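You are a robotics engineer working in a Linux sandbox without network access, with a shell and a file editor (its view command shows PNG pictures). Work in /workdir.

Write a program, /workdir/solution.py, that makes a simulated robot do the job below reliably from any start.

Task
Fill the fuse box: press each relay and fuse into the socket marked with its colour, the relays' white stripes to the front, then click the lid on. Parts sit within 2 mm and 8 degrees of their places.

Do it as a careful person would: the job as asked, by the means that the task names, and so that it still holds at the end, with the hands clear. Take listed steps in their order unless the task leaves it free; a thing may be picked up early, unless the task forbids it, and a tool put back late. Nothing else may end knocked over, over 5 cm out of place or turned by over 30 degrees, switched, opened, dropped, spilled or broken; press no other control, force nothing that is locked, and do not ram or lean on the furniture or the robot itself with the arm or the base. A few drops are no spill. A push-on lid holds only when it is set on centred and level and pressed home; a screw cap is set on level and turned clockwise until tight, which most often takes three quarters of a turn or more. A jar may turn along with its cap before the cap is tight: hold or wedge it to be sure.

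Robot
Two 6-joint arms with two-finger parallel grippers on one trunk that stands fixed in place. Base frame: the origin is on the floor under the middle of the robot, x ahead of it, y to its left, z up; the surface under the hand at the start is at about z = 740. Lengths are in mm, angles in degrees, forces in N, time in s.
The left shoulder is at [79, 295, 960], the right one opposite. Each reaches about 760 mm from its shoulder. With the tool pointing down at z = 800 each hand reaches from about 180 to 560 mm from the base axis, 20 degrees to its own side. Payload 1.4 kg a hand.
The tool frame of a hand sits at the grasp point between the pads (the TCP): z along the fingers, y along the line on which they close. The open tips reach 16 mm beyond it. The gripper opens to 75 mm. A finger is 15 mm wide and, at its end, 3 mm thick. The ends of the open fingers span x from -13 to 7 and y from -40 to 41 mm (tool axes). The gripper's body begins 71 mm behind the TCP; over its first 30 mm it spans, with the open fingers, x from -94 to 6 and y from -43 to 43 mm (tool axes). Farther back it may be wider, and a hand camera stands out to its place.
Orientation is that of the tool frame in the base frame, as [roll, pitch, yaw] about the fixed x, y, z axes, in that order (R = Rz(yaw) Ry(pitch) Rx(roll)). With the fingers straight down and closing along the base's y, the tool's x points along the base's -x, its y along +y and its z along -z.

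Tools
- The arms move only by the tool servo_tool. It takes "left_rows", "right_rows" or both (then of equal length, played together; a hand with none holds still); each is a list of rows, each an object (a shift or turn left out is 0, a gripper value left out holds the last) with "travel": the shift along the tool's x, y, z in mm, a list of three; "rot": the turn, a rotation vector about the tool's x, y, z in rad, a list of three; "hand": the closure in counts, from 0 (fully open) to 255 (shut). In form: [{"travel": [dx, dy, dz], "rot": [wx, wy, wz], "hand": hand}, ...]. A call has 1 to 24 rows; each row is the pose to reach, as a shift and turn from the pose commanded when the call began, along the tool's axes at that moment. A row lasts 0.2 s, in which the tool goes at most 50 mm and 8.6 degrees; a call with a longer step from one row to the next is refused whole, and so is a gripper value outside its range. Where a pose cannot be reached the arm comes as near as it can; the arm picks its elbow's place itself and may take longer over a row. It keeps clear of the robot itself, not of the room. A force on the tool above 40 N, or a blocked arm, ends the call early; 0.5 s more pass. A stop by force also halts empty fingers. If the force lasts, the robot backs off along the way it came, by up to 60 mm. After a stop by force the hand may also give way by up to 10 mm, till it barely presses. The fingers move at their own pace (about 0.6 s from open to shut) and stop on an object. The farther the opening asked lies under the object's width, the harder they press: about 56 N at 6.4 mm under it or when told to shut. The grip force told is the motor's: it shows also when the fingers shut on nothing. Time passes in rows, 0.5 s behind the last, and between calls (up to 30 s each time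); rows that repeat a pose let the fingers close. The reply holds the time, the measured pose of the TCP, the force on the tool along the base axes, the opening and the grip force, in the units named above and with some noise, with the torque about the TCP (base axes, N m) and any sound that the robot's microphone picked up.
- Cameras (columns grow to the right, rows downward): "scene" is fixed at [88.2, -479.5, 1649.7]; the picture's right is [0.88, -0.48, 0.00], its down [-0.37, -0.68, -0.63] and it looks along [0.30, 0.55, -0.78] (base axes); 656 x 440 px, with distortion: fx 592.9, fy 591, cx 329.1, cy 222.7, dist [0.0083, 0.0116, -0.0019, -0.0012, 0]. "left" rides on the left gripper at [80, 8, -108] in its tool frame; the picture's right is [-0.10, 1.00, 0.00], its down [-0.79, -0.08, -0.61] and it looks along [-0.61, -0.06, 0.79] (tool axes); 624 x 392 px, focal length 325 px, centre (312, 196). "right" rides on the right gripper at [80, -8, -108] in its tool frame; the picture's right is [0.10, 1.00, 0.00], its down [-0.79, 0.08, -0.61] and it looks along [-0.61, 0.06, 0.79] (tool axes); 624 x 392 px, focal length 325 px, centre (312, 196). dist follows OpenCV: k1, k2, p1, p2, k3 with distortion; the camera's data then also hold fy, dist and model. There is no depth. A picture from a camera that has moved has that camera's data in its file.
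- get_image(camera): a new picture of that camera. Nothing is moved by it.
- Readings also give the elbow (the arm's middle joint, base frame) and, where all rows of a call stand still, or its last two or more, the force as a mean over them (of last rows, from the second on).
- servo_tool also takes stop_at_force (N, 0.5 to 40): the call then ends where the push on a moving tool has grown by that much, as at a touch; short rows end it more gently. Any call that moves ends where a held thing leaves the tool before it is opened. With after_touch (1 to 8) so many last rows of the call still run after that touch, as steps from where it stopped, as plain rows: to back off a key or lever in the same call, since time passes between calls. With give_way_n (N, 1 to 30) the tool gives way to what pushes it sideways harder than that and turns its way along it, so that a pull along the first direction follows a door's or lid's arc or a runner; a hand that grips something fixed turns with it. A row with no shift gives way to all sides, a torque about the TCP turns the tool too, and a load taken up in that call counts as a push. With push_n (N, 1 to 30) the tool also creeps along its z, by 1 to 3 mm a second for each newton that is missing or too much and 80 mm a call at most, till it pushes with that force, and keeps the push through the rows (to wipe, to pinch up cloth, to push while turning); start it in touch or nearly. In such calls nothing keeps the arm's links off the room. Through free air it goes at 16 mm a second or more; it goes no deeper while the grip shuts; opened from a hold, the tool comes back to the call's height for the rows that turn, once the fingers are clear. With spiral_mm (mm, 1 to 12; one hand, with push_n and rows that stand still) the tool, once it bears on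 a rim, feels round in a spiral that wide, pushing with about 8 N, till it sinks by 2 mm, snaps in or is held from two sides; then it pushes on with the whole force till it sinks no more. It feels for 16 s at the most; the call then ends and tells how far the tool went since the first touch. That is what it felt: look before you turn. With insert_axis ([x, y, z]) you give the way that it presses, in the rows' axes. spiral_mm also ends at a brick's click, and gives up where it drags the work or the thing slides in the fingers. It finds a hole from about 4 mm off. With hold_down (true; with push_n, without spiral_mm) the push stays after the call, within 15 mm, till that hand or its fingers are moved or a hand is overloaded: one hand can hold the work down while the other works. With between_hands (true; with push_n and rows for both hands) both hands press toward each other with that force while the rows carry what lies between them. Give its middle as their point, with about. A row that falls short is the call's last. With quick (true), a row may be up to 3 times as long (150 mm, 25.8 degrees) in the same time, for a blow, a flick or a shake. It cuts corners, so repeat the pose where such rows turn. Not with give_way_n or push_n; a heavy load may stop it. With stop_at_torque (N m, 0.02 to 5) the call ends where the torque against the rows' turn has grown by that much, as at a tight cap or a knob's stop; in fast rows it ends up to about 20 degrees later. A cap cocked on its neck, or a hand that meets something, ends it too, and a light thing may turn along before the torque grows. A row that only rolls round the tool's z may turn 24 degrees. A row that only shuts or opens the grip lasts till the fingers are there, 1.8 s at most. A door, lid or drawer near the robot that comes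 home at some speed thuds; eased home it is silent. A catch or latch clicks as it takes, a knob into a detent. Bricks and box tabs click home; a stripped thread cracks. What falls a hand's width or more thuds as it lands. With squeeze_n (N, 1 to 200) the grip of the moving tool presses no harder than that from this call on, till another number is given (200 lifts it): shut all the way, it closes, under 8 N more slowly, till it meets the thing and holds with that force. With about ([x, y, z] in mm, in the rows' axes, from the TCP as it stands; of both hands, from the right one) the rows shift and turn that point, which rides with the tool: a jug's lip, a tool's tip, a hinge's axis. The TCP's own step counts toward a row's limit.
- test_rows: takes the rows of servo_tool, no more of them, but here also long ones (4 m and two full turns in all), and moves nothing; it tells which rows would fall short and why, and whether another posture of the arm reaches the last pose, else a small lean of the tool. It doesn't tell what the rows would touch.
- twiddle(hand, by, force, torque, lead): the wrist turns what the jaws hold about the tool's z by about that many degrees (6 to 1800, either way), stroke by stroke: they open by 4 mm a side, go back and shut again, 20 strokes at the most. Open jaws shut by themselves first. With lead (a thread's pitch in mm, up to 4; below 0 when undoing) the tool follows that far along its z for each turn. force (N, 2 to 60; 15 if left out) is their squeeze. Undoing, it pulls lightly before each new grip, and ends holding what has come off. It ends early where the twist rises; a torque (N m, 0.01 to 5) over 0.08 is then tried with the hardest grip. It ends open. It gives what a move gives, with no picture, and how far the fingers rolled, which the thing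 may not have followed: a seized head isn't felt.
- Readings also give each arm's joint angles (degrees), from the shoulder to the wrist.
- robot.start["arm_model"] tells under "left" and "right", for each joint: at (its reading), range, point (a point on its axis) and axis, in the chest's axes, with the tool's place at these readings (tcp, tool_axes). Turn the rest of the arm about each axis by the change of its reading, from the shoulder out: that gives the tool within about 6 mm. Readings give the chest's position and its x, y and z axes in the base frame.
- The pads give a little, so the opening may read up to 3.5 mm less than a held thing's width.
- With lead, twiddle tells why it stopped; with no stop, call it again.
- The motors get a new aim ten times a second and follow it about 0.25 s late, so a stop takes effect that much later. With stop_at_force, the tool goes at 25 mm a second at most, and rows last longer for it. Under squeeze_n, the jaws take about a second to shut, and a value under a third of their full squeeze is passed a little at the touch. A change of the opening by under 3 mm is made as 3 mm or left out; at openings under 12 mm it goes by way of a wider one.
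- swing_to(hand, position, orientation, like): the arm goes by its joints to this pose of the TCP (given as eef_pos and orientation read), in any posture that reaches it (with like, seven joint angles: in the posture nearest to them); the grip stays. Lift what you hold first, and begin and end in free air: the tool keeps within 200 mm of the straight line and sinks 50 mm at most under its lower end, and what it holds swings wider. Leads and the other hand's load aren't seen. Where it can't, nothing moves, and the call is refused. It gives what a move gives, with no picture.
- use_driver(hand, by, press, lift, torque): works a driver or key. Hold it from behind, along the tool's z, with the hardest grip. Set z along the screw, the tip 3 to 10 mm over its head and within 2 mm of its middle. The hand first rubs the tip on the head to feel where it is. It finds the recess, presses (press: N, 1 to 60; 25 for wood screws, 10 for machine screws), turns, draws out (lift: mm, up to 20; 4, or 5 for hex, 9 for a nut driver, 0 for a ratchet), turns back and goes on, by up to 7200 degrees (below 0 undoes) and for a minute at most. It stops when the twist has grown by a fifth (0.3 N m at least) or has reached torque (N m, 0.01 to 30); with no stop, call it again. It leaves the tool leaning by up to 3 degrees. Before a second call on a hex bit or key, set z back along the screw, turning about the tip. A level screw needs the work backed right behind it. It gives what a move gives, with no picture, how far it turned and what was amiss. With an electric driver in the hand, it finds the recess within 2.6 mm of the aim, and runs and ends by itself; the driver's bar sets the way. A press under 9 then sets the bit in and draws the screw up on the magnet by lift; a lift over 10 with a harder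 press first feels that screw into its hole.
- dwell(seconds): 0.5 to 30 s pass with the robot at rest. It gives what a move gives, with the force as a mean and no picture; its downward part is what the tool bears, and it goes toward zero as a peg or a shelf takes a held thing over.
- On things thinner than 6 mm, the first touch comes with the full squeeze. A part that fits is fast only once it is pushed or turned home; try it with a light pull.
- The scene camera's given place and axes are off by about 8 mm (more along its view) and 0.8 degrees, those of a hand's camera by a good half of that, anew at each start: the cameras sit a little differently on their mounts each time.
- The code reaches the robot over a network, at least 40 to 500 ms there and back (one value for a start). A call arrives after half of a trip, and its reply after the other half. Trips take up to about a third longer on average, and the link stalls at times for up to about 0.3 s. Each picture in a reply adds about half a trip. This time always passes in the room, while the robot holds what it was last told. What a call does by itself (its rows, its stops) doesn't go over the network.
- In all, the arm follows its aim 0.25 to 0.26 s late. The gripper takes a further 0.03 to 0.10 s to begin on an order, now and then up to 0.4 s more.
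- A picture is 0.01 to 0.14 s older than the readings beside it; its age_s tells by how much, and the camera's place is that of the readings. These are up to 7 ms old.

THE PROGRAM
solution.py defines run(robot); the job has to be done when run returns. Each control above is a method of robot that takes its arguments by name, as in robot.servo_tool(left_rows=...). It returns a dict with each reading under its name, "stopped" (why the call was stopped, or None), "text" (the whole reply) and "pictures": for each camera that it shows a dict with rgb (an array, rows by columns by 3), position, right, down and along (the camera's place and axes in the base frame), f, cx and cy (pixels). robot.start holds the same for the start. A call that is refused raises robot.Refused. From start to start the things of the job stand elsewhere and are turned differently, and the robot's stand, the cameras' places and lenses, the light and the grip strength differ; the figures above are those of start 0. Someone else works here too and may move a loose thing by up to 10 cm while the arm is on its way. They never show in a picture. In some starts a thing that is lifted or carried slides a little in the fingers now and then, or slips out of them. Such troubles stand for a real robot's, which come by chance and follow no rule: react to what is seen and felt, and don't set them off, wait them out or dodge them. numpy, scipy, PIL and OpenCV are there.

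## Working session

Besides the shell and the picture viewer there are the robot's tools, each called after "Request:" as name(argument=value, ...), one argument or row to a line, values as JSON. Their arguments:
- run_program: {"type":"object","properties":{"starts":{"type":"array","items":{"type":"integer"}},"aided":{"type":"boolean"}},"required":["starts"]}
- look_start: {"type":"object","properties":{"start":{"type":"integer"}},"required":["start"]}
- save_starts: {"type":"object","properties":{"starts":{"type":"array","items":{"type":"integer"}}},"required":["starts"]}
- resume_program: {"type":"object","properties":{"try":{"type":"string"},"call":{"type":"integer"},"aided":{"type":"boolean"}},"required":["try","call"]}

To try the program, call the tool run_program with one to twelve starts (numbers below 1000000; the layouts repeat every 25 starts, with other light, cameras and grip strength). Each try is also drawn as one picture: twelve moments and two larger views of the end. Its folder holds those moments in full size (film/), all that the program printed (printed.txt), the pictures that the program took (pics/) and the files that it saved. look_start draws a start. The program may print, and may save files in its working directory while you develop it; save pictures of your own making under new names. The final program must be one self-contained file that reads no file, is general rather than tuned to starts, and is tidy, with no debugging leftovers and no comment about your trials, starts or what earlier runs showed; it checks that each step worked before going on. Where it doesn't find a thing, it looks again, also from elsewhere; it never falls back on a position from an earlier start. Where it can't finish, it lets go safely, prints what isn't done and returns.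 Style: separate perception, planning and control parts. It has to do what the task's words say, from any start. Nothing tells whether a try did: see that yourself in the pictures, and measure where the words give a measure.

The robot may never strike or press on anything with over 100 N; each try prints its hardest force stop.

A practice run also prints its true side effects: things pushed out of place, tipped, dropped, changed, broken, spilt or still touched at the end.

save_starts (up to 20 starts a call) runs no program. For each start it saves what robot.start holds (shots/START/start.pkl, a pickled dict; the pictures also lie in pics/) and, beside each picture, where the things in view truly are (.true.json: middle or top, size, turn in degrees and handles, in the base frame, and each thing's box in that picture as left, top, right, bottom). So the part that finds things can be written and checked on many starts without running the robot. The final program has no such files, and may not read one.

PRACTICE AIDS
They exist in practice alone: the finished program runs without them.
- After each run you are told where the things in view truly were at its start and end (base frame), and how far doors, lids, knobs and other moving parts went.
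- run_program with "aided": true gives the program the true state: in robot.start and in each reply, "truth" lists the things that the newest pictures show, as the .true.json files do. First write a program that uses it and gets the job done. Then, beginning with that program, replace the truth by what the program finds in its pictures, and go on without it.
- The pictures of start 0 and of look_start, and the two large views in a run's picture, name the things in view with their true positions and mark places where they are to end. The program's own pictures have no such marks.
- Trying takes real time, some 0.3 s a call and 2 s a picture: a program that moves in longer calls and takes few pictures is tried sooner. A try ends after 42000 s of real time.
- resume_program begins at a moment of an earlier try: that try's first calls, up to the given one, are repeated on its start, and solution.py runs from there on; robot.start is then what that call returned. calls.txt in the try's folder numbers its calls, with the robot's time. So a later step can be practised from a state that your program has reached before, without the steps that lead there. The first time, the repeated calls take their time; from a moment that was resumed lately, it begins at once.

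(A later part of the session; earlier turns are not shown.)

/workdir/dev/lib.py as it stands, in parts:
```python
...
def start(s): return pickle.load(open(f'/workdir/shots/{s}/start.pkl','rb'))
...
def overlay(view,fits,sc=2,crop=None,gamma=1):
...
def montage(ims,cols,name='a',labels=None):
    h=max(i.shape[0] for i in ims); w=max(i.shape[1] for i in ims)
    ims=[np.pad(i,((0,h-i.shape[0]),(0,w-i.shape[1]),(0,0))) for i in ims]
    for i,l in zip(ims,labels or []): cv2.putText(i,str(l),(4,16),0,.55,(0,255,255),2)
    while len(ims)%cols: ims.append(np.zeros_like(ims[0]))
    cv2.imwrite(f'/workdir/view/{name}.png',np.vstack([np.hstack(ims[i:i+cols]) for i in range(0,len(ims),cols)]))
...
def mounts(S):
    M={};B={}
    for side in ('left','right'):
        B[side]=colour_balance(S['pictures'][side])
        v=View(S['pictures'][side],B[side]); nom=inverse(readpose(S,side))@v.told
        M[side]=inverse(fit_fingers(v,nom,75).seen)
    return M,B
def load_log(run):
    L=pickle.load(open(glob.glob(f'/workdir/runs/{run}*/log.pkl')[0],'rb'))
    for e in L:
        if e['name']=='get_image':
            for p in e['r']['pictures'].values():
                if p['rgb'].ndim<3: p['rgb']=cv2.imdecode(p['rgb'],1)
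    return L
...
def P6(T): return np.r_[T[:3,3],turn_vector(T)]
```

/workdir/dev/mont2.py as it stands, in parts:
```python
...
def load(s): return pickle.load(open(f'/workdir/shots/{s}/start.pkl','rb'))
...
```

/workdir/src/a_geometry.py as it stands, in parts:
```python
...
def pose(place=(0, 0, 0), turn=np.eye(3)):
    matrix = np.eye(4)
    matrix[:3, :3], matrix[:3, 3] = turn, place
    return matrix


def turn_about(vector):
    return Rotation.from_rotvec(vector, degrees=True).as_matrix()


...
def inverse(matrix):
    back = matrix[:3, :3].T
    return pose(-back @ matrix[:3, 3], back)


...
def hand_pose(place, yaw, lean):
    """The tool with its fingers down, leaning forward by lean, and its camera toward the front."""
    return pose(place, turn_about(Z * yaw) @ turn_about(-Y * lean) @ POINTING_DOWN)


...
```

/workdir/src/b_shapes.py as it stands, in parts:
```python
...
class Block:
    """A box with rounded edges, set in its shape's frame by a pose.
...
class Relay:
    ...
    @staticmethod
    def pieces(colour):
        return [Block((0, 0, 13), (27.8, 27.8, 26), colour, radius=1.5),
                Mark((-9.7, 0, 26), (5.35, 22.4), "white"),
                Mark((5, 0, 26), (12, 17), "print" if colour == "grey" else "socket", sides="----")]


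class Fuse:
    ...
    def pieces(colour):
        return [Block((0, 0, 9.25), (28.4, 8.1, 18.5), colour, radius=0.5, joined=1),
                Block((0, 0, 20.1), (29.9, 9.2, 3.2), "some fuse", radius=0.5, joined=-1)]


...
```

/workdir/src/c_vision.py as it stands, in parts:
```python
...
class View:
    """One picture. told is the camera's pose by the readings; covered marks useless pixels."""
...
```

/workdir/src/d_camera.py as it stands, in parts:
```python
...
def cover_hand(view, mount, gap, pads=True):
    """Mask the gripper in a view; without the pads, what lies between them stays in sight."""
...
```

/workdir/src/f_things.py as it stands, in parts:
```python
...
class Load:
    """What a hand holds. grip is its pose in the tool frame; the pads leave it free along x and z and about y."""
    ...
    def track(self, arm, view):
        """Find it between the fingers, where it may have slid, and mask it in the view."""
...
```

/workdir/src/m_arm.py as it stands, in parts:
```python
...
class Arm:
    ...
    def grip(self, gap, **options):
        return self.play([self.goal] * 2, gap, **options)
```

View /workdir/view/a.png

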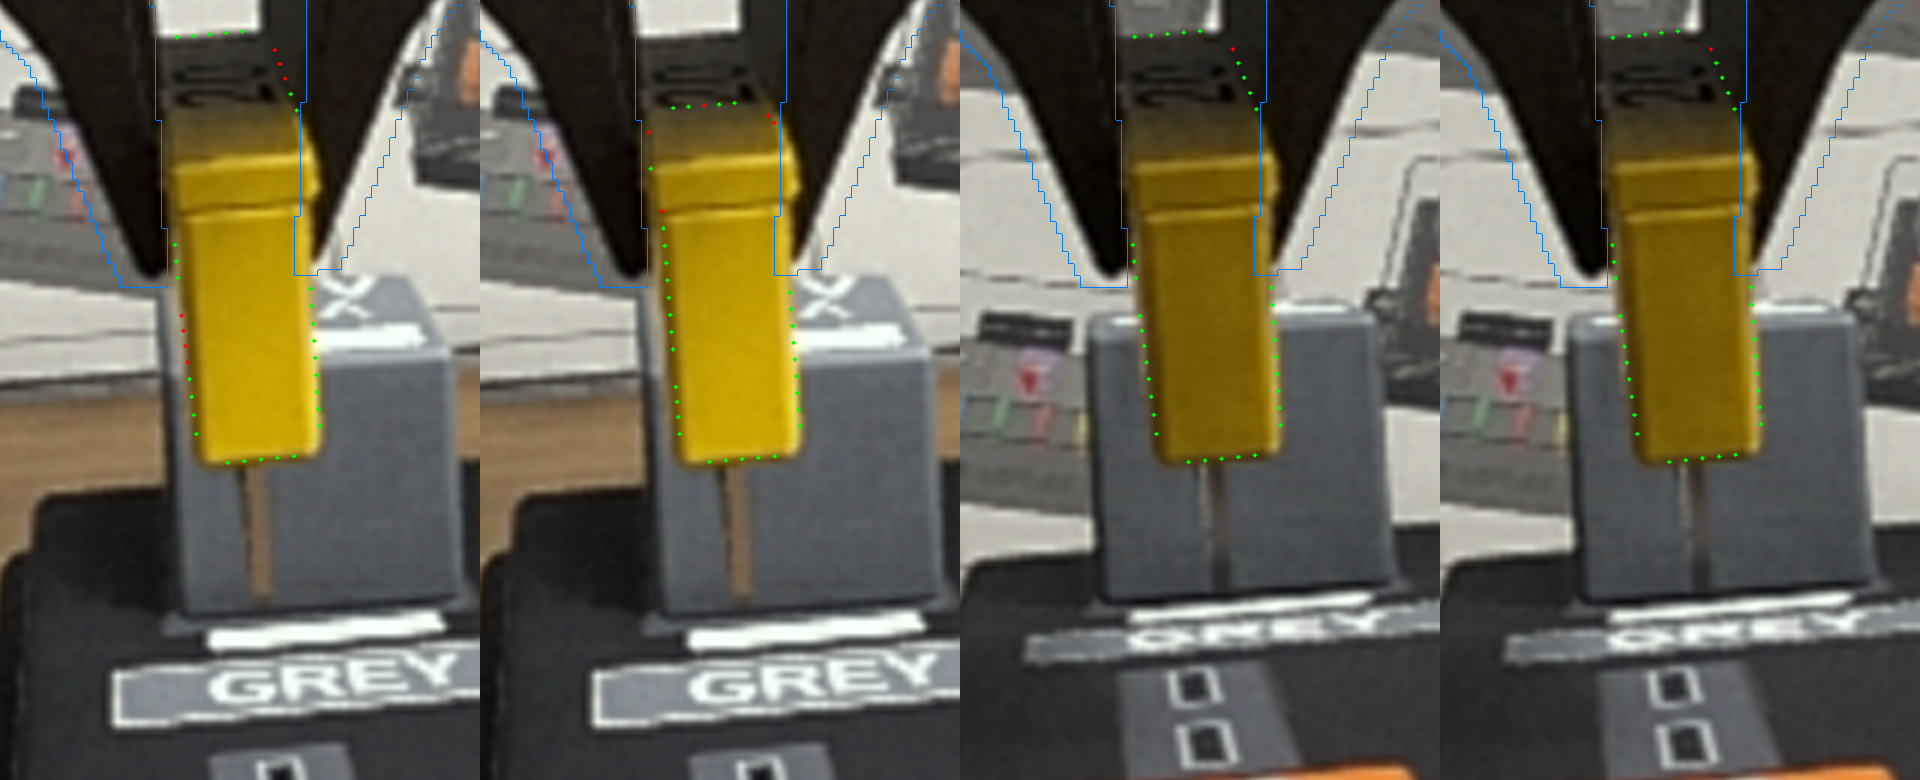

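```bash
cd /workdir; python - <<'E'
s=open('src/b_shapes.py').read()
s=s.replace('''    def pieces(colour):
        return [Block((0, 0, 13), (27.8, 27.8, 26), colour, radius=1.5),''','''    def pieces(colour, close=False):
        return [Block((0, 0, 13), (27.8, 27.8, 26), colour, radius=1.5),''')
s=s.replace('''    def pieces(colour):
        return [Block((0, 0, 9.25), (28.4, 8.1, 18.5), colour, radius=0.5, joined=1),
                Block((0, 0, 20.1), (29.9, 9.2, 3.2), "some fuse", radius=0.5, joined=-1)]''','''    def pieces(colour, close=False):
        return [Block((0, 0, 9.25), (28.4, 8.1, 18.5), colour, radius=0.5, joined=1),
                Block((0, 0, 20.1), (29.9, 9.2, 3.2), "some fuse", radius=0.5, creases=close, joined=0 if close else -1)]''')
open('src/b_shapes.py','w').write(s)
E
cat > dev/t23.py <<'E'
exec(open('/workdir/dev/lib.py').read())
S=start(0); M,B=mounts(S)
cases=[]
for run,lean,col,rng in (('012',22,'orange',(12,125)),('011',24,'green',(12,58))):
    for e in pickle.load(open(glob.glob(f'runs/{run}*/log.pkl')[0],'rb')):
        if e['name']=='get_image' and rng[0]<=e['n']<=rng[1] and 'right' in e['r']['pictures'] and 6<e['last']['right_finger_gap']<9:
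            cases.append((e,'right',Fuse,col,inverse(hand_pose((0,0,20),0,lean)),M['right']))
cases=cases[::5]
for e in load_log('014'):
    for m in e.get('marks',[]):
        if m['what']=='track': cases.append((e,list(e['r']['pictures'])[0],Fuse if m['width']==9 else Relay,m['colour'],m['first'],m['mount']))
class A: pass
rng=np.random.default_rng(0); ims=[]
for e,side,kind,col,G,mount in cases:
    v=View(e['r']['pictures'][side],B[side]); a=A(); a.mount=mount; a.gap=kind.width-1
    l=Load(kind.pieces(col,True),kind.width,G); t0=time.time(); f=l.track(a,v); t0=time.time()-t0; ref=l.grip; bad=[]
    if kind is Fuse and len(ims)<8: cover_hand(v,mount,10,pads=False); ims.append(overlay(v,[f],4,(270,70,350,200))[::-1,::-1].copy())
    for k in range(8):
        d=rng.uniform(-1,1,3)*(6,6,12); l=Load(kind.pieces(col,True),kind.width,ref@pose((d[0],0,d[1]+15),turn_about(Y*d[2]))@pose((0,0,-15))); g=l.track(a,v)
        toe=pose((-12,0,-12)); err=P6(inverse(ref@toe)@l.grip@toe)[[0,2,4]]
        if np.abs(err[:2]).max()>1.5: bad.append((err.round(1).tolist(),round(float(g.support),2)))
    print(e['n'],kind.name,col,P6(inverse(G)@ref),'%.2f'%f.support,f.count,'%.2fs'%t0,np.sqrt(np.diag(np.linalg.inv(f.information)))[[0,2,4]],len(bad),bad[:2])
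montage(ims,8)
E
python dev/t23.py | cut -c1-220
```

```text
12 fuse orange [ 1.22 -0.16  0.63  0.06 -2.57 -0.17] 1.00 56 0.01s [0.84 0.6  0.61] 8 [([6.0, -3.8, -6.9], 0.85), ([-8.4, 6.4, 8.5], 0.9)]
22 fuse orange [ 0.81 -0.27  0.6  -0.22  0.03 -0.05] 0.96 52 0.01s [0.82 0.53 0.57] 7 [([-3.6, -1.9, 31.8], 0.86), ([3.1, -2.0, -2.6], 0.93)]
33 fuse orange [ 0.64 -0.28  0.83 -0.2  -0.22 -0.08] 0.96 52 0.01s [0.8  0.52 0.56] 6 [([-7.3, 5.2, 6.5], 0.83), ([-0.3, 1.8, -5.5], 0.84)]
44 fuse orange [ 0.91 -0.2   0.51 -0.19  0.22  0.1 ] 0.98 55 0.01s [0.83 0.53 0.58] 7 [([-3.0, 3.1, 6.5], 0.85), ([-5.1, 4.1, 7.6], 0.84)]
55 fuse orange [ 0.73 -0.27  0.64 -0.29  0.23 -0.03] 0.98 56 0.01s [0.82 0.53 0.59] 8 [([-4.1, -0.2, 21.5], 0.91), ([3.7, -2.3, -2.9], 0.95)]
66 fuse orange [ 0.78 -0.28  0.65 -0.3   0.2  -0.01] 0.98 54 0.01s [0.82 0.53 0.57] 8 [([-4.5, -0.0, 22.0], 0.89), ([2.8, -1.9, -2.2], 0.95)]
77 fuse orange [ 3.25  0.03 -4.44 -0.45 16.5  -0.3 ] 0.93 52 0.07s [1.04 0.48 1.07] 3 [([1.3, -1.7, 9.0], 0.85), ([-4.6, -0.7, 0.1], 0.8)]
88 fuse orange [ 1.47 -0.22  0.9  -0.23  0.39  0.06] 0.91 50 0.01s [0.99 0.58 0.58] 8 [([5.4, -2.9, 0.3], 0.82), ([2.7, -1.6, -0.5], 0.89)]
99 fuse orange [ 3.55  0.06 -5.59 -0.47 19.18 -0.39] 0.89 49 0.09s [1.08 0.41 0.97] 1 [([-2.8, 0.7, 1.8], 0.87)]
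110 fuse orange [ 3.28 -0.22 -0.21 -0.08  1.78 -0.47] 0.91 50 0.07s [0.95 0.57 0.64] 4 [([-2.2, 1.3, 0.7], 0.9), ([-4.9, -0.3, 22.4], 0.86)]
121 fuse orange [ 8.56 -0.02 -3.08 -0.15  0.47 -0.81] 0.87 52 0.08s [1.24 0.68 0.73] 8 [([-7.0, 3.9, 2.1], 0.91), ([-6.6, 3.7, 1.8], 0.91)]
18 fuse green [ 0.42 -0.21  0.05 -0.1  -0.14  0.09] 0.89 50 0.01s [0.81 0.5  0.55] 4 [([-5.6, 1.1, 20.8], 0.88), ([-5.7, 1.1, 20.9], 0.84)]
31 fuse green [ 0.75 -0.21 -0.12 -0.17 -0.28  0.27] 0.88 50 0.01s [0.81 0.51 0.6 ] 5 [([1.9, -1.1, -2.1], 0.86), ([-7.1, 2.3, 21.8], 0.92)]
43 fuse green [ 0.44 -0.19  0.06  0.02  0.    0.07] 0.89 49 0.01s [0.81 0.5  0.55] 5 [([-2.1, 1.3, 0.0], 0.87), ([3.8, -2.3, -2.6], 0.82)]
56 fuse green [ 0.78 -0.23 -0.15 -0.23 -0.25  0.33] 0.89 51 0.01s [0.82 0.51 0.6 ] 7 [([6.3, -1.3, -7.4], 0.82), ([7.6, -4.3, -2.7], 0.79)]
27 relay grey [ 1.43  0.23 -0.81  0.19 -1.68 -0.17] 0.96 103 0.01s [0.5  0.28 0.39] 2 [([-2.2, 1.0, 0.6], 0.9), ([2.8, -1.5, -0.4], 0.94)]
29 relay grey [ 0.2   0.21 -0.38  0.18 -1.23 -0.14] 0.92 99 0.01s [0.52 0.26 0.35] 2 [([1.5, -0.7, -0.4], 0.93), ([1.5, -0.7, -0.2], 0.94)]
31 relay grey [ 0.49  0.2   0.12  0.14 -2.81  0.09] 0.95 104 0.01s [0.4  0.24 0.32] 0 []
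46 relay black [-0.25  0.2   0.48  0.28  0.39 -0.23] 0.98 108 0.01s [0.36 0.23 0.33] 0 []
48 relay black [-0.23  0.21  0.48  0.24  0.33 -0.14] 0.96 106 0.01s [0.39 0.24 0.34] 1 [([-2.8, 1.3, 0.8], 0.93)]
50 relay black [-0.35  0.3   0.76  0.34 -0.03 -0.22] 0.91 102 0.01s [0.47 0.27 0.36] 0 []
65 relay purple [-0.03  0.11  0.96  0.95  0.1  -0.18] 0.81 93 0.08s [0.42 0.41 0.48] 0 []
67 relay purple [ 0.61 -0.09  0.14  0.68  0.85 -0.29] 0.83 96 0.01s [0.41 0.36 0.44] 0 []
69 relay purple [ 0.4  -0.15  0.37  0.56  0.69 -0.4 ] 0.94 109 0.01s [0.38 0.27 0.34] 0 []
84 relay black [ 0.55  0.19  1.19  0.21 -0.25 -0.22] 1.00 113 0.01s [0.34 0.25 0.33] 0 []
86 relay black [ 0.45  0.16  1.19  0.13 -0.12 -0.2 ] 0.96 108 0.01s [0.35 0.26 0.33] 0 []
88 relay black [ 0.33  0.28  1.35  0.31 -0.31 -0.29] 0.88 100 0.01s [0.46 0.3  0.35] 0 []
103 relay grey [-0.18  0.22  0.22  0.26 -1.14 -0.11] 0.98 110 0.01s [0.35 0.26 0.31] 0 []
105 relay grey [ 0.74  0.1  -0.21  0.08 -1.53 -0.06] 0.96 110 0.01s [0.38 0.28 0.33] 0 []
107 relay grey [ 0.94 -0.01 -0.35  0.03 -1.58  0.25] 0.85 100 0.01s [0.42 0.31 0.33] 0 []
110 relay grey [ 0.09  0.19  0.09  0.21 -1.21 -0.23] 0.96 107 0.01s [0.43 0.29 0.33] 1 [([2.5, -1.7, -0.5], 0.9)]
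112 relay grey [ 0.75  0.04 -0.2  -0.06 -1.55  0.02] 0.90 104 0.01s [0.39 0.29 0.32] 2 [([2.4, -1.6, -0.6], 0.82), ([1.4, -1.6, 1.3], 0.85)]
129 fuse yellow [ 1.21 -0.28 -0.68 -0.59  0.46 -0.77] 0.87 53 0.01s [1.03 0.38 0.55] 3 [([0.2, -3.1, 19.4], 0.79), ([1.8, -0.7, -0.5], 0.81)]
131 fuse yellow [ 0.71 -0.09 -0.51 -0.77  0.33  0.06] 0.93 52 0.01s [1.14 0.4  0.53] 8 [([-1.6, 2.5, -7.1], 0.89), ([-1.9, 2.7, -7.1], 0.92)]
```

View /workdir/view/a.png

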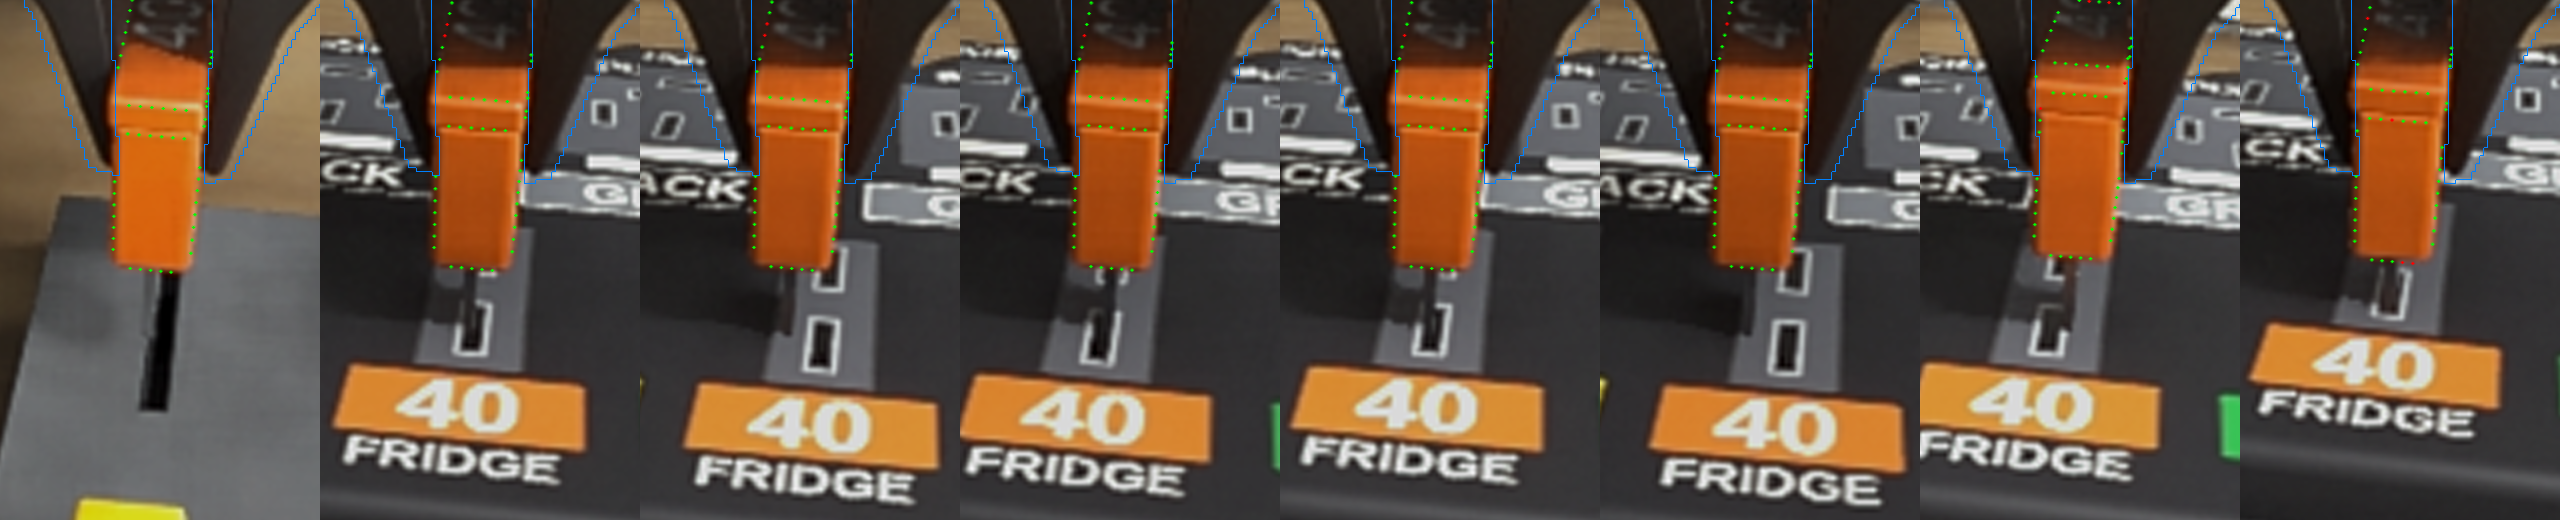

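```bash
cd /workdir; for r in 009 011 012; do echo == $r; grep -E "inhand|shut" runs/${r}_start0/printed.txt | sed 's/  */ /g' | cut -c1-75 | awk '{printf "%s\n",$0}' | awk 'NR%2==1 || /shut/' | head -62; done
```

```text
== 009
[10] shut t=16.4 p [444.8 373.1 785.2] F [2.5 0.9 1.7] gap 27.0 []
 inhand vs guess [ 0.01 0.06 -0.07 0.14 0.18 -0. ] sup 1.00 94 sd [0.38 0.2
 inhand vs guess [-1.16 0.08 0.38 0.27 0.08 -0.29] sup 0.93 87 sd [0.43 0.2
[75] shut t=136.6 p [396.4 484.1 785.6] F [-3.5 -0.8 0.2] gap 27.0 []
 inhand vs guess [ 1.49 0.01 1.2 -0.01 0.17 -0.04] sup 0.99 92 sd [0.39 0.2
 inhand vs guess [-0.31 -0.14 0.16 -0.32 0.07 0.2 ] sup 0.95 87 sd [0.45 0.
[98] shut t=194.8 p [ 481.5 -203.8 781.7] F [2.8 1. 2.7] gap 7.8 []
 inhand vs guess [ 0.6 -0.2 0.07 -0.01 2.48 0.13] sup 1.00 20 sd [1.24 0.19
 inhand vs guess [ 0.17 -0. -0.15 0.12 -0.07 0.2 ] sup 0.85 17 sd [1.25 0.2
[172] shut t=328.8 p [ 536.4 -105. 783. ] F [2.1 0.9 1.8] gap 7.8 []
 inhand vs guess [-0.21 -0.07 0.05 -0.09 0.02 -0.15] sup 0.84 16 sd [1.23 0
[192] shut t=362.3 p [ 478.9 -108.1 784.6] F [-0.7 -0.3 2. ] gap 7.8 []
 inhand vs guess [ 0.02 0.02 -0.03 0.07 0.01 0.13] sup 0.86 19 sd [1.2 0.2 
== 011
[10] shut t=18.8 p [ 482. -203.9 781.3] F [-2.9 -0.6 1.2] gap 7.8 []
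 inhand vs guess [-0.08 -0.09 0.31 -0.11 -0.84 0.15] sup 0.94 34 sd [1.14 0
 inhand vs guess [-0.04 -0.01 0.05 -0.01 -0.28 0.06] sup 0.86 31 sd [1.15 0
 inhand vs guess [-0.08 -0.02 0.35 -0.03 -0.89 0.15] sup 0.94 34 sd [1.14 0
 inhand vs guess [-0.02 -0.01 0.13 -0.11 -0.13 0.18] sup 0.92 33 sd [1.15 0
 inhand vs guess [-0.03 -0.02 0.04 -0.04 -0.07 0.09] sup 0.89 32 sd [1.15 0
 inhand vs guess [ 0.04 0.01 0.08 -0.01 -0.2 0.18] sup 0.89 32 sd [1.15 0.1
 inhand vs guess [-0.05 0.01 0.08 0.01 -0.11 0.1 ] sup 0.89 32 sd [1.15 0.1
 inhand vs guess [ 0.04 0.02 0.07 -0.03 -0.13 0.19] sup 0.89 32 sd [1.15 0.
 inhand vs guess [-0.03 -0.01 0.06 -0.01 -0.05 0.09] sup 0.86 31 sd [1.15 0
 inhand vs guess [-0.01 -0.01 0.06 0.01 -0.02 0.03] sup 0.89 32 sd [1.15 0.
 inhand vs guess [ 4.27 -0.01 -0.89 -0. -1.75 -0.3 ] sup 0.86 31 sd [1.14 0
[82] shut t=157.5 p [ 537.4 -106. 782.9] F [-4.9 -3.2 1.8] gap 7.8 []
 inhand vs guess [-0.17 -0.1 -0.23 -0.15 0.93 -0.31] sup 0.95 35 sd [1.15 0
 inhand vs guess [-0.03 -0.07 -0.3 -0.15 1.03 -0.15] sup 0.92 34 sd [1.14 0
 inhand vs guess [-0.08 -0.1 -0.27 -0.15 1.08 0.03] sup 0.95 35 sd [1.15 0.
 inhand vs guess [-0.07 -0.11 -0.28 -0.15 1.14 -0.06] sup 0.95 35 sd [1.15 
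 inhand vs guess [-0.07 -0.09 -0.28 -0.13 1.18 0.02] sup 0.95 35 sd [1.15 0
 inhand vs guess [-0.08 -0.1 -0.28 -0.13 1.14 -0.09] sup 0.95 35 sd [1.14 0
 inhand vs guess [-0.08 -0.11 -0.27 -0.19 1.25 -0.02] sup 0.95 35 sd [1.15 
 inhand vs guess [ 0.04 -0.06 -0.34 -0.12 1.13 -0.21] sup 0.92 34 sd [1.14 
[132] shut t=258.9 p [444.7 373.8 784.8] F [-0.7 0.8 1.1] gap 27.0 []
 inhand vs guess [0.11 0.02 1.01 0.02 0.12 0.08] sup 0.96 108 sd [0.37 0.19
 inhand vs guess [ 0.41 0.25 -4.16 0.41 -4.78 0.04] sup 0.97 113 sd [0.42 0
 inhand vs guess [ 1.53 0.2 -4.94 0.44 -4.98 -0.12] sup 0.96 110 sd [0.35 0
 inhand vs guess [ 1.37 0.19 -4.89 0.41 -4.63 -0.13] sup 0.97 111 sd [0.33 
 inhand vs guess [ 0.76 0.21 -4.41 0.46 -4.55 -0.13] sup 0.97 112 sd [0.36 
 inhand vs guess [ 0.72 0.26 -4.39 0.47 -4.52 -0.07] sup 0.97 112 sd [0.38 
 inhand vs guess [ 1.25 0.2 -4.8 0.43 -4.56 -0.13] sup 0.93 107 sd [0.35 0.
 inhand vs guess [ 1.2 0.2 -4.77 0.42 -4.53 -0.15] sup 0.97 111 sd [0.33 0.
 inhand vs guess [ 1.26 0.22 -4.8 0.48 -4.56 -0.12] sup 0.96 110 sd [0.34 0
 inhand vs guess [ 1.07 0.18 -4.69 0.38 -4.48 -0.1 ] sup 0.97 113 sd [0.35 
== 012
[10] shut t=19.3 p [ 537.2 -105.8 781.7] F [-0.4 -0.4 1.3] gap 7.8 []
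 inhand vs guess [-0.12 -0.03 -0.16 -0.09 0.6 -0.2 ] sup 0.95 35 sd [1.12 0
 inhand vs guess [-0.27 -0.1 1.15 0.17 -3. 0.01] sup 0.95 35 sd [1.06 0.16 
 inhand vs guess [ 0.03 -0.09 -0.23 -0.31 1.08 0.04] sup 0.95 35 sd [1.12 0
 inhand vs guess [-0.04 -0.09 -0.2 -0.36 0.96 0.07] sup 0.97 36 sd [1.12 0.
 inhand vs guess [-0.04 -0.1 -0.19 -0.38 1.09 0.05] sup 0.95 35 sd [1.13 0.
 inhand vs guess [-0.05 -0.06 -0.19 -0.26 0.78 0.11] sup 0.94 34 sd [1.12 0
 inhand vs guess [-0.08 -0.07 0.42 -0.08 -0.86 0.1 ] sup 0.97 34 sd [1.1 0.
 inhand vs guess [ 0.12 -0.03 -0.31 -0.25 1.31 0.14] sup 0.95 35 sd [1.13 0
 inhand vs guess [-0.05 -0.09 -0.18 -0.37 0.99 0.09] sup 0.97 36 sd [1.12 0
 inhand vs guess [-0.34 -0.15 1.13 -0.03 -2.67 -0.14] sup 0.94 34 sd [1.06 
 inhand vs guess [-0.26 -0.04 1.15 0.17 -3.01 0.13] sup 0.95 35 sd [1.06 0.
 inhand vs guess [-0.08 -0.11 0.14 -0.29 0.23 0.05] sup 0.97 36 sd [1.11 0.
 inhand vs guess [ 0.02 -0.1 -0.18 -0.37 1.21 0.05] sup 0.95 35 sd [1.13 0.
 inhand vs guess [ 0.6 -0.08 0.04 -0.02 2.71 -0.21] sup 0.87 33 sd [1.15 0.
 inhand vs guess [ 0.67 -0.04 -0.01 -0.13 2.97 0.04] sup 0.89 34 sd [1.16 0
 inhand vs guess [ 0.63 -0.01 0.08 -0.21 2.56 0.07] sup 0.92 35 sd [1.15 0.
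 inhand vs guess [ 0.58 -0.09 0.07 -0.2 2.98 -0.09] sup 0.87 33 sd [1.15 0.
 inhand vs guess [ 0.66 -0.06 0.16 -0.07 2.35 0.03] sup 0.92 35 sd [1.15 0.
 inhand vs guess [ 0.67 -0.1 0.03 0.04 2.8 -0.34] sup 0.89 34 sd [1.15 0.14
 inhand vs guess [ 0.65 -0.05 0.03 -0.06 2.94 -0.02] sup 0.92 35 sd [1.16 0
 inhand vs guess [ 0.63 -0. 0.08 -0.2 2.6 0.07] sup 0.92 35 sd [1.15 0.14 0
 inhand vs guess [ 0.65 -0.12 0.04 0.11 2.96 -0.3 ] sup 0.89 34 sd [1.16 0.
 inhand vs guess [ 0.62 -0.13 0.13 0.01 2.84 -0.27] sup 0.87 33 sd [1.16 0.
 inhand vs guess [ 0.67 -0.12 0.05 0.05 2.94 -0.31] sup 0.87 33 sd [1.16 0.
 inhand vs guess [ 0.75 -0.06 0.01 0.11 2.97 -0.16] sup 0.87 33 sd [1.16 0.
 inhand vs guess [ 0.71 -0.02 0.05 0.01 2.65 -0.03] sup 0.92 35 sd [1.15 0.
[136] shut t=246.8 p [443.5 373.9 786.4] F [-2.6 0.1 1.4] gap 27.0 []
 inhand vs guess [-0.84 -0.06 -0.29 -0.23 0.21 0.02] sup 0.97 111 sd [0.38 
 inhand vs guess [ 0.02 0.01 -0.18 0.09 0.44 -0.04] sup 0.98 110 sd [0.39 0
 inhand vs guess [ 0.17 0.01 -0.19 0.08 0.29 -0.08] sup 0.98 110 sd [0.38 0
 inhand vs guess [ 0.05 0.14 -0.07 0.34 0.17 -0.18] sup 0.94 106 sd [0.41 0
 inhand vs guess [ 0.07 0.11 -0.13 0.34 0.34 -0.06] sup 0.96 107 sd [0.39 0
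 inhand vs guess [ 0.12 0.09 -0.18 0.29 0.38 -0.02] sup 0.96 108 sd [0.38 0
 inhand vs guess [ 0.32 0.19 -1.01 0.64 -0.8 0. ] sup 0.97 109 sd [0.36 0.2
 inhand vs guess [ 0.39 0.19 -1.06 0.68 -0.8 -0.05] sup 0.96 107 sd [0.4 0.
 inhand vs guess [ 0.43 0.21 -1.01 0.68 -1. -0.14] sup 0.94 105 sd [0.4 0.2
 inhand vs guess [ 0.25 0.18 -0.64 0.61 -1.37 -0.04] sup 0.99 112 sd [0.4 0
 inhand vs guess [ 0.33 0.18 -1.09 0.61 -0.62 0.07] sup 0.95 106 sd [0.38 0
 inhand vs guess [ 0.11 0.21 -0.74 0.62 -0.98 0.04] sup 0.98 110 sd [0.38 0
 inhand vs guess [ 0.38 0.17 -1.05 0.61 -0.7 0.06] sup 0.98 110 sd [0.38 0.
 inhand vs guess [ 0.29 0.35 -0.92 0.91 -0.85 -0.2 ] sup 0.93 103 sd [0.44 
 inhand vs guess [ 0.39 0.18 -1.06 0.64 -0.69 0.04] sup 0.96 107 sd [0.38 0
 inhand vs guess [ 0.31 0.16 -1.08 0.57 -0.48 0.07] sup 0.99 111 sd [0.39 0
 inhand vs guess [ 0.11 0.21 -0.7 0.63 -0.91 0. ] sup 0.99 111 sd [0.37 0.2
 inhand vs guess [ 0.35 0.2 -1.02 0.7 -0.66 -0.03] sup 0.93 104 sd [0.41 0.
 inhand vs guess [ 0.32 0.27 -0.91 0.8 -0.89 -0.21] sup 0.91 102 sd [0.42 0
 inhand vs guess [ 0.05 0.21 -0.22 0.6 -1.74 -0.18] sup 0.96 110 sd [0.46 0
 inhand vs guess [-0.26 0.38 -0.15 0.62 -1.39 -0.11] sup 0.92 105 sd [0.44 
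 inhand vs guess [ 0.32 0.19 -0.99 0.64 -0.67 -0.02] sup 0.99 111 sd [0.35 
 inhand vs guess [ 0.24 0.19 -0.94 0.63 -0.58 -0. ] sup 0.89 100 sd [0.42 0
 inhand vs guess [ 0.29 0.29 -0.88 0.81 -0.84 -0.22] sup 0.95 106 sd [0.41 
 inhand vs guess [ 0.36 0.2 -1.02 0.65 -0.59 0.02] sup 0.94 105 sd [0.38 0.
 inhand vs guess [ 0.42 0.16 -1.06 0.6 -0.58 0.04] sup 0.97 109 sd [0.39 0.
```

```bash
cd /workdir && ls -la . src dev && wc -l src/*.py
```

```text
.:
total 104
drwxr-xr-x 10 agent agent  4096 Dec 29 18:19 .
drwxr-xr-x 22 root  root   4096 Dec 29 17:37 ..
drwxr-xr-x  2 agent agent  4096 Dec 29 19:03 __pycache__
drwxr-xr-x  2 agent agent  4096 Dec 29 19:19 dev
drwxr-xr-x  2 agent agent  4096 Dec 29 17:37 pics
drwxr-xr-x 14 agent agent  4096 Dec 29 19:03 runs
drwxr-xr-x 34 agent agent  4096 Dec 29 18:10 shots
-rw-r--r--  1 agent agent 57514 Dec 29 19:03 solution.py
drwxr-xr-x  2 agent agent  4096 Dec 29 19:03 src
drwxr-xr-x  3 agent agent  4096 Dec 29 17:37 start0
drwxr-xr-x  2 agent agent  4096 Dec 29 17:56 view

dev:
total 180
drwxr-xr-x  2 agent agent 4096 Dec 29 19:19 .
drwxr-xr-x 10 agent agent 4096 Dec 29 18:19 ..
-rw-r--r--  1 agent agent 1601 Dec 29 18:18 bundle.py
-rw-r--r--  1 agent agent 3182 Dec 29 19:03 dbg.py
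-rw-r--r--  1 agent agent  786 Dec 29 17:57 e1.py
-rw-r--r--  1 agent agent 1203 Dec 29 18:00 e2.py
-rw-r--r--  1 agent agent  872 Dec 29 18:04 e3.py
-rw-r--r--  1 agent agent 2151 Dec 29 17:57 head.py
-rw-r--r--  1 agent agent 1530 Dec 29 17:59 kin.py
-rw-r--r--  1 agent agent 2610 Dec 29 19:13 lib.py
-rwxr-xr-x  1 agent agent   97 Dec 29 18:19 mk.sh
-rw-r--r--  1 agent agent  523 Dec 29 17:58 mm.py
-rw-r--r--  1 agent agent  553 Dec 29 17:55 mont.py
-rw-r--r--  1 agent agent  765 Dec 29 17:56 mont2.py
-rw-r--r--  1 agent agent 1164 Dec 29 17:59 t1.py
-rw-r--r--  1 agent agent 3258 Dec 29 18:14 t10.py
-rw-r--r--  1 agent agent  432 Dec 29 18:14 t11.py
-rw-r--r--  1 agent agent  877 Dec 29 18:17 t12.py
-rw-r--r--  1 agent agent  839 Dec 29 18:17 t13.py
-rw-r--r--  1 agent agent 1397 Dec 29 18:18 t14.py
-rw-r--r--  1 agent agent  811 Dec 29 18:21 t15.py
-rw-r--r--  1 agent agent  384 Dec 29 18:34 t16.py
-rw-r--r--  1 agent agent  751 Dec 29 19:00 t17.py
-rw-r--r--  1 agent agent 1141 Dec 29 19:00 t18.py
-rw-r--r--  1 agent agent 2211 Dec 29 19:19 t19.py
-rw-r--r--  1 agent agent  843 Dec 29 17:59 t2.py
-rw-r--r--  1 agent agent  841 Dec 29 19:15 t20.py
-rw-r--r--  1 agent agent 1709 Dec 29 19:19 t21.py
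-rw-r--r--  1 agent agent  632 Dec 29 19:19 t22.py
-rw-r--r--  1 agent agent 1643 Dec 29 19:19 t23.py
-rw-r--r--  1 agent agent 1038 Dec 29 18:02 t3.py
-rw-r--r--  1 agent agent 3182 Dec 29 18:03 t4.py
-rw-r--r--  1 agent agent 2275 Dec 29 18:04 t5.py
-rw-r--r--  1 agent agent 1367 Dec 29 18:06 t6.py
-rw-r--r--  1 agent agent 1260 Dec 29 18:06 t7.py
-rw-r--r--  1 agent agent  655 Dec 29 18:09 t8.py
-rw-r--r--  1 agent agent 2034 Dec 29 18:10 t9.py
-rw-r--r--  1 agent agent 1115 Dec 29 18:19 x0.py
-rw-r--r--  1 agent agent 5048 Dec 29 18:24 x1.py
-rw-r--r--  1 agent agent 2106 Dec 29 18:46 x1h.py
-rw-r--r--  1 agent agent 1611 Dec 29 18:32 x2.py
-rw-r--r--  1 agent agent 3545 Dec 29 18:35 x3.py
-rw-r--r--  1 agent agent 2656 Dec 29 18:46 x4.py
-rw-r--r--  1 agent agent  526 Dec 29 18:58 x5.py

src:
total 84
drwxr-xr-x  2 agent agent  4096 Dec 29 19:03 .
drwxr-xr-x 10 agent agent  4096 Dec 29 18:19 ..
-rw-r--r--  1 agent agent  2089 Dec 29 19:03 a_geometry.py
-rw-r--r--  1 agent agent  7329 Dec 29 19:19 b_shapes.py
-rw-r--r--  1 agent agent 14874 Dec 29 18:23 c_vision.py
-rw-r--r--  1 agent agent  2047 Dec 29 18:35 d_camera.py
-rw-r--r--  1 agent agent  3110 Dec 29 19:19 e_colours.py
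-rw-r--r--  1 agent agent  5340 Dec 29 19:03 f_things.py
-rw-r--r--  1 agent agent  4725 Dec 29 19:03 k_plan.py
-rw-r--r--  1 agent agent  6678 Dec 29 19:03 m_arm.py
-rw-r--r--  1 agent agent  9149 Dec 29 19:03 p_skills.py
-rw-r--r--  1 agent agent   424 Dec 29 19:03 y_run.py
   70 src/a_geometry.py
  165 src/b_shapes.py
  268 src/c_vision.py
   47 src/d_camera.py
   70 src/e_colours.py
  130 src/f_things.py
  108 src/k_plan.py
  148 src/m_arm.py
  209 src/p_skills.py
   16 src/y_run.py
 1231 total
```

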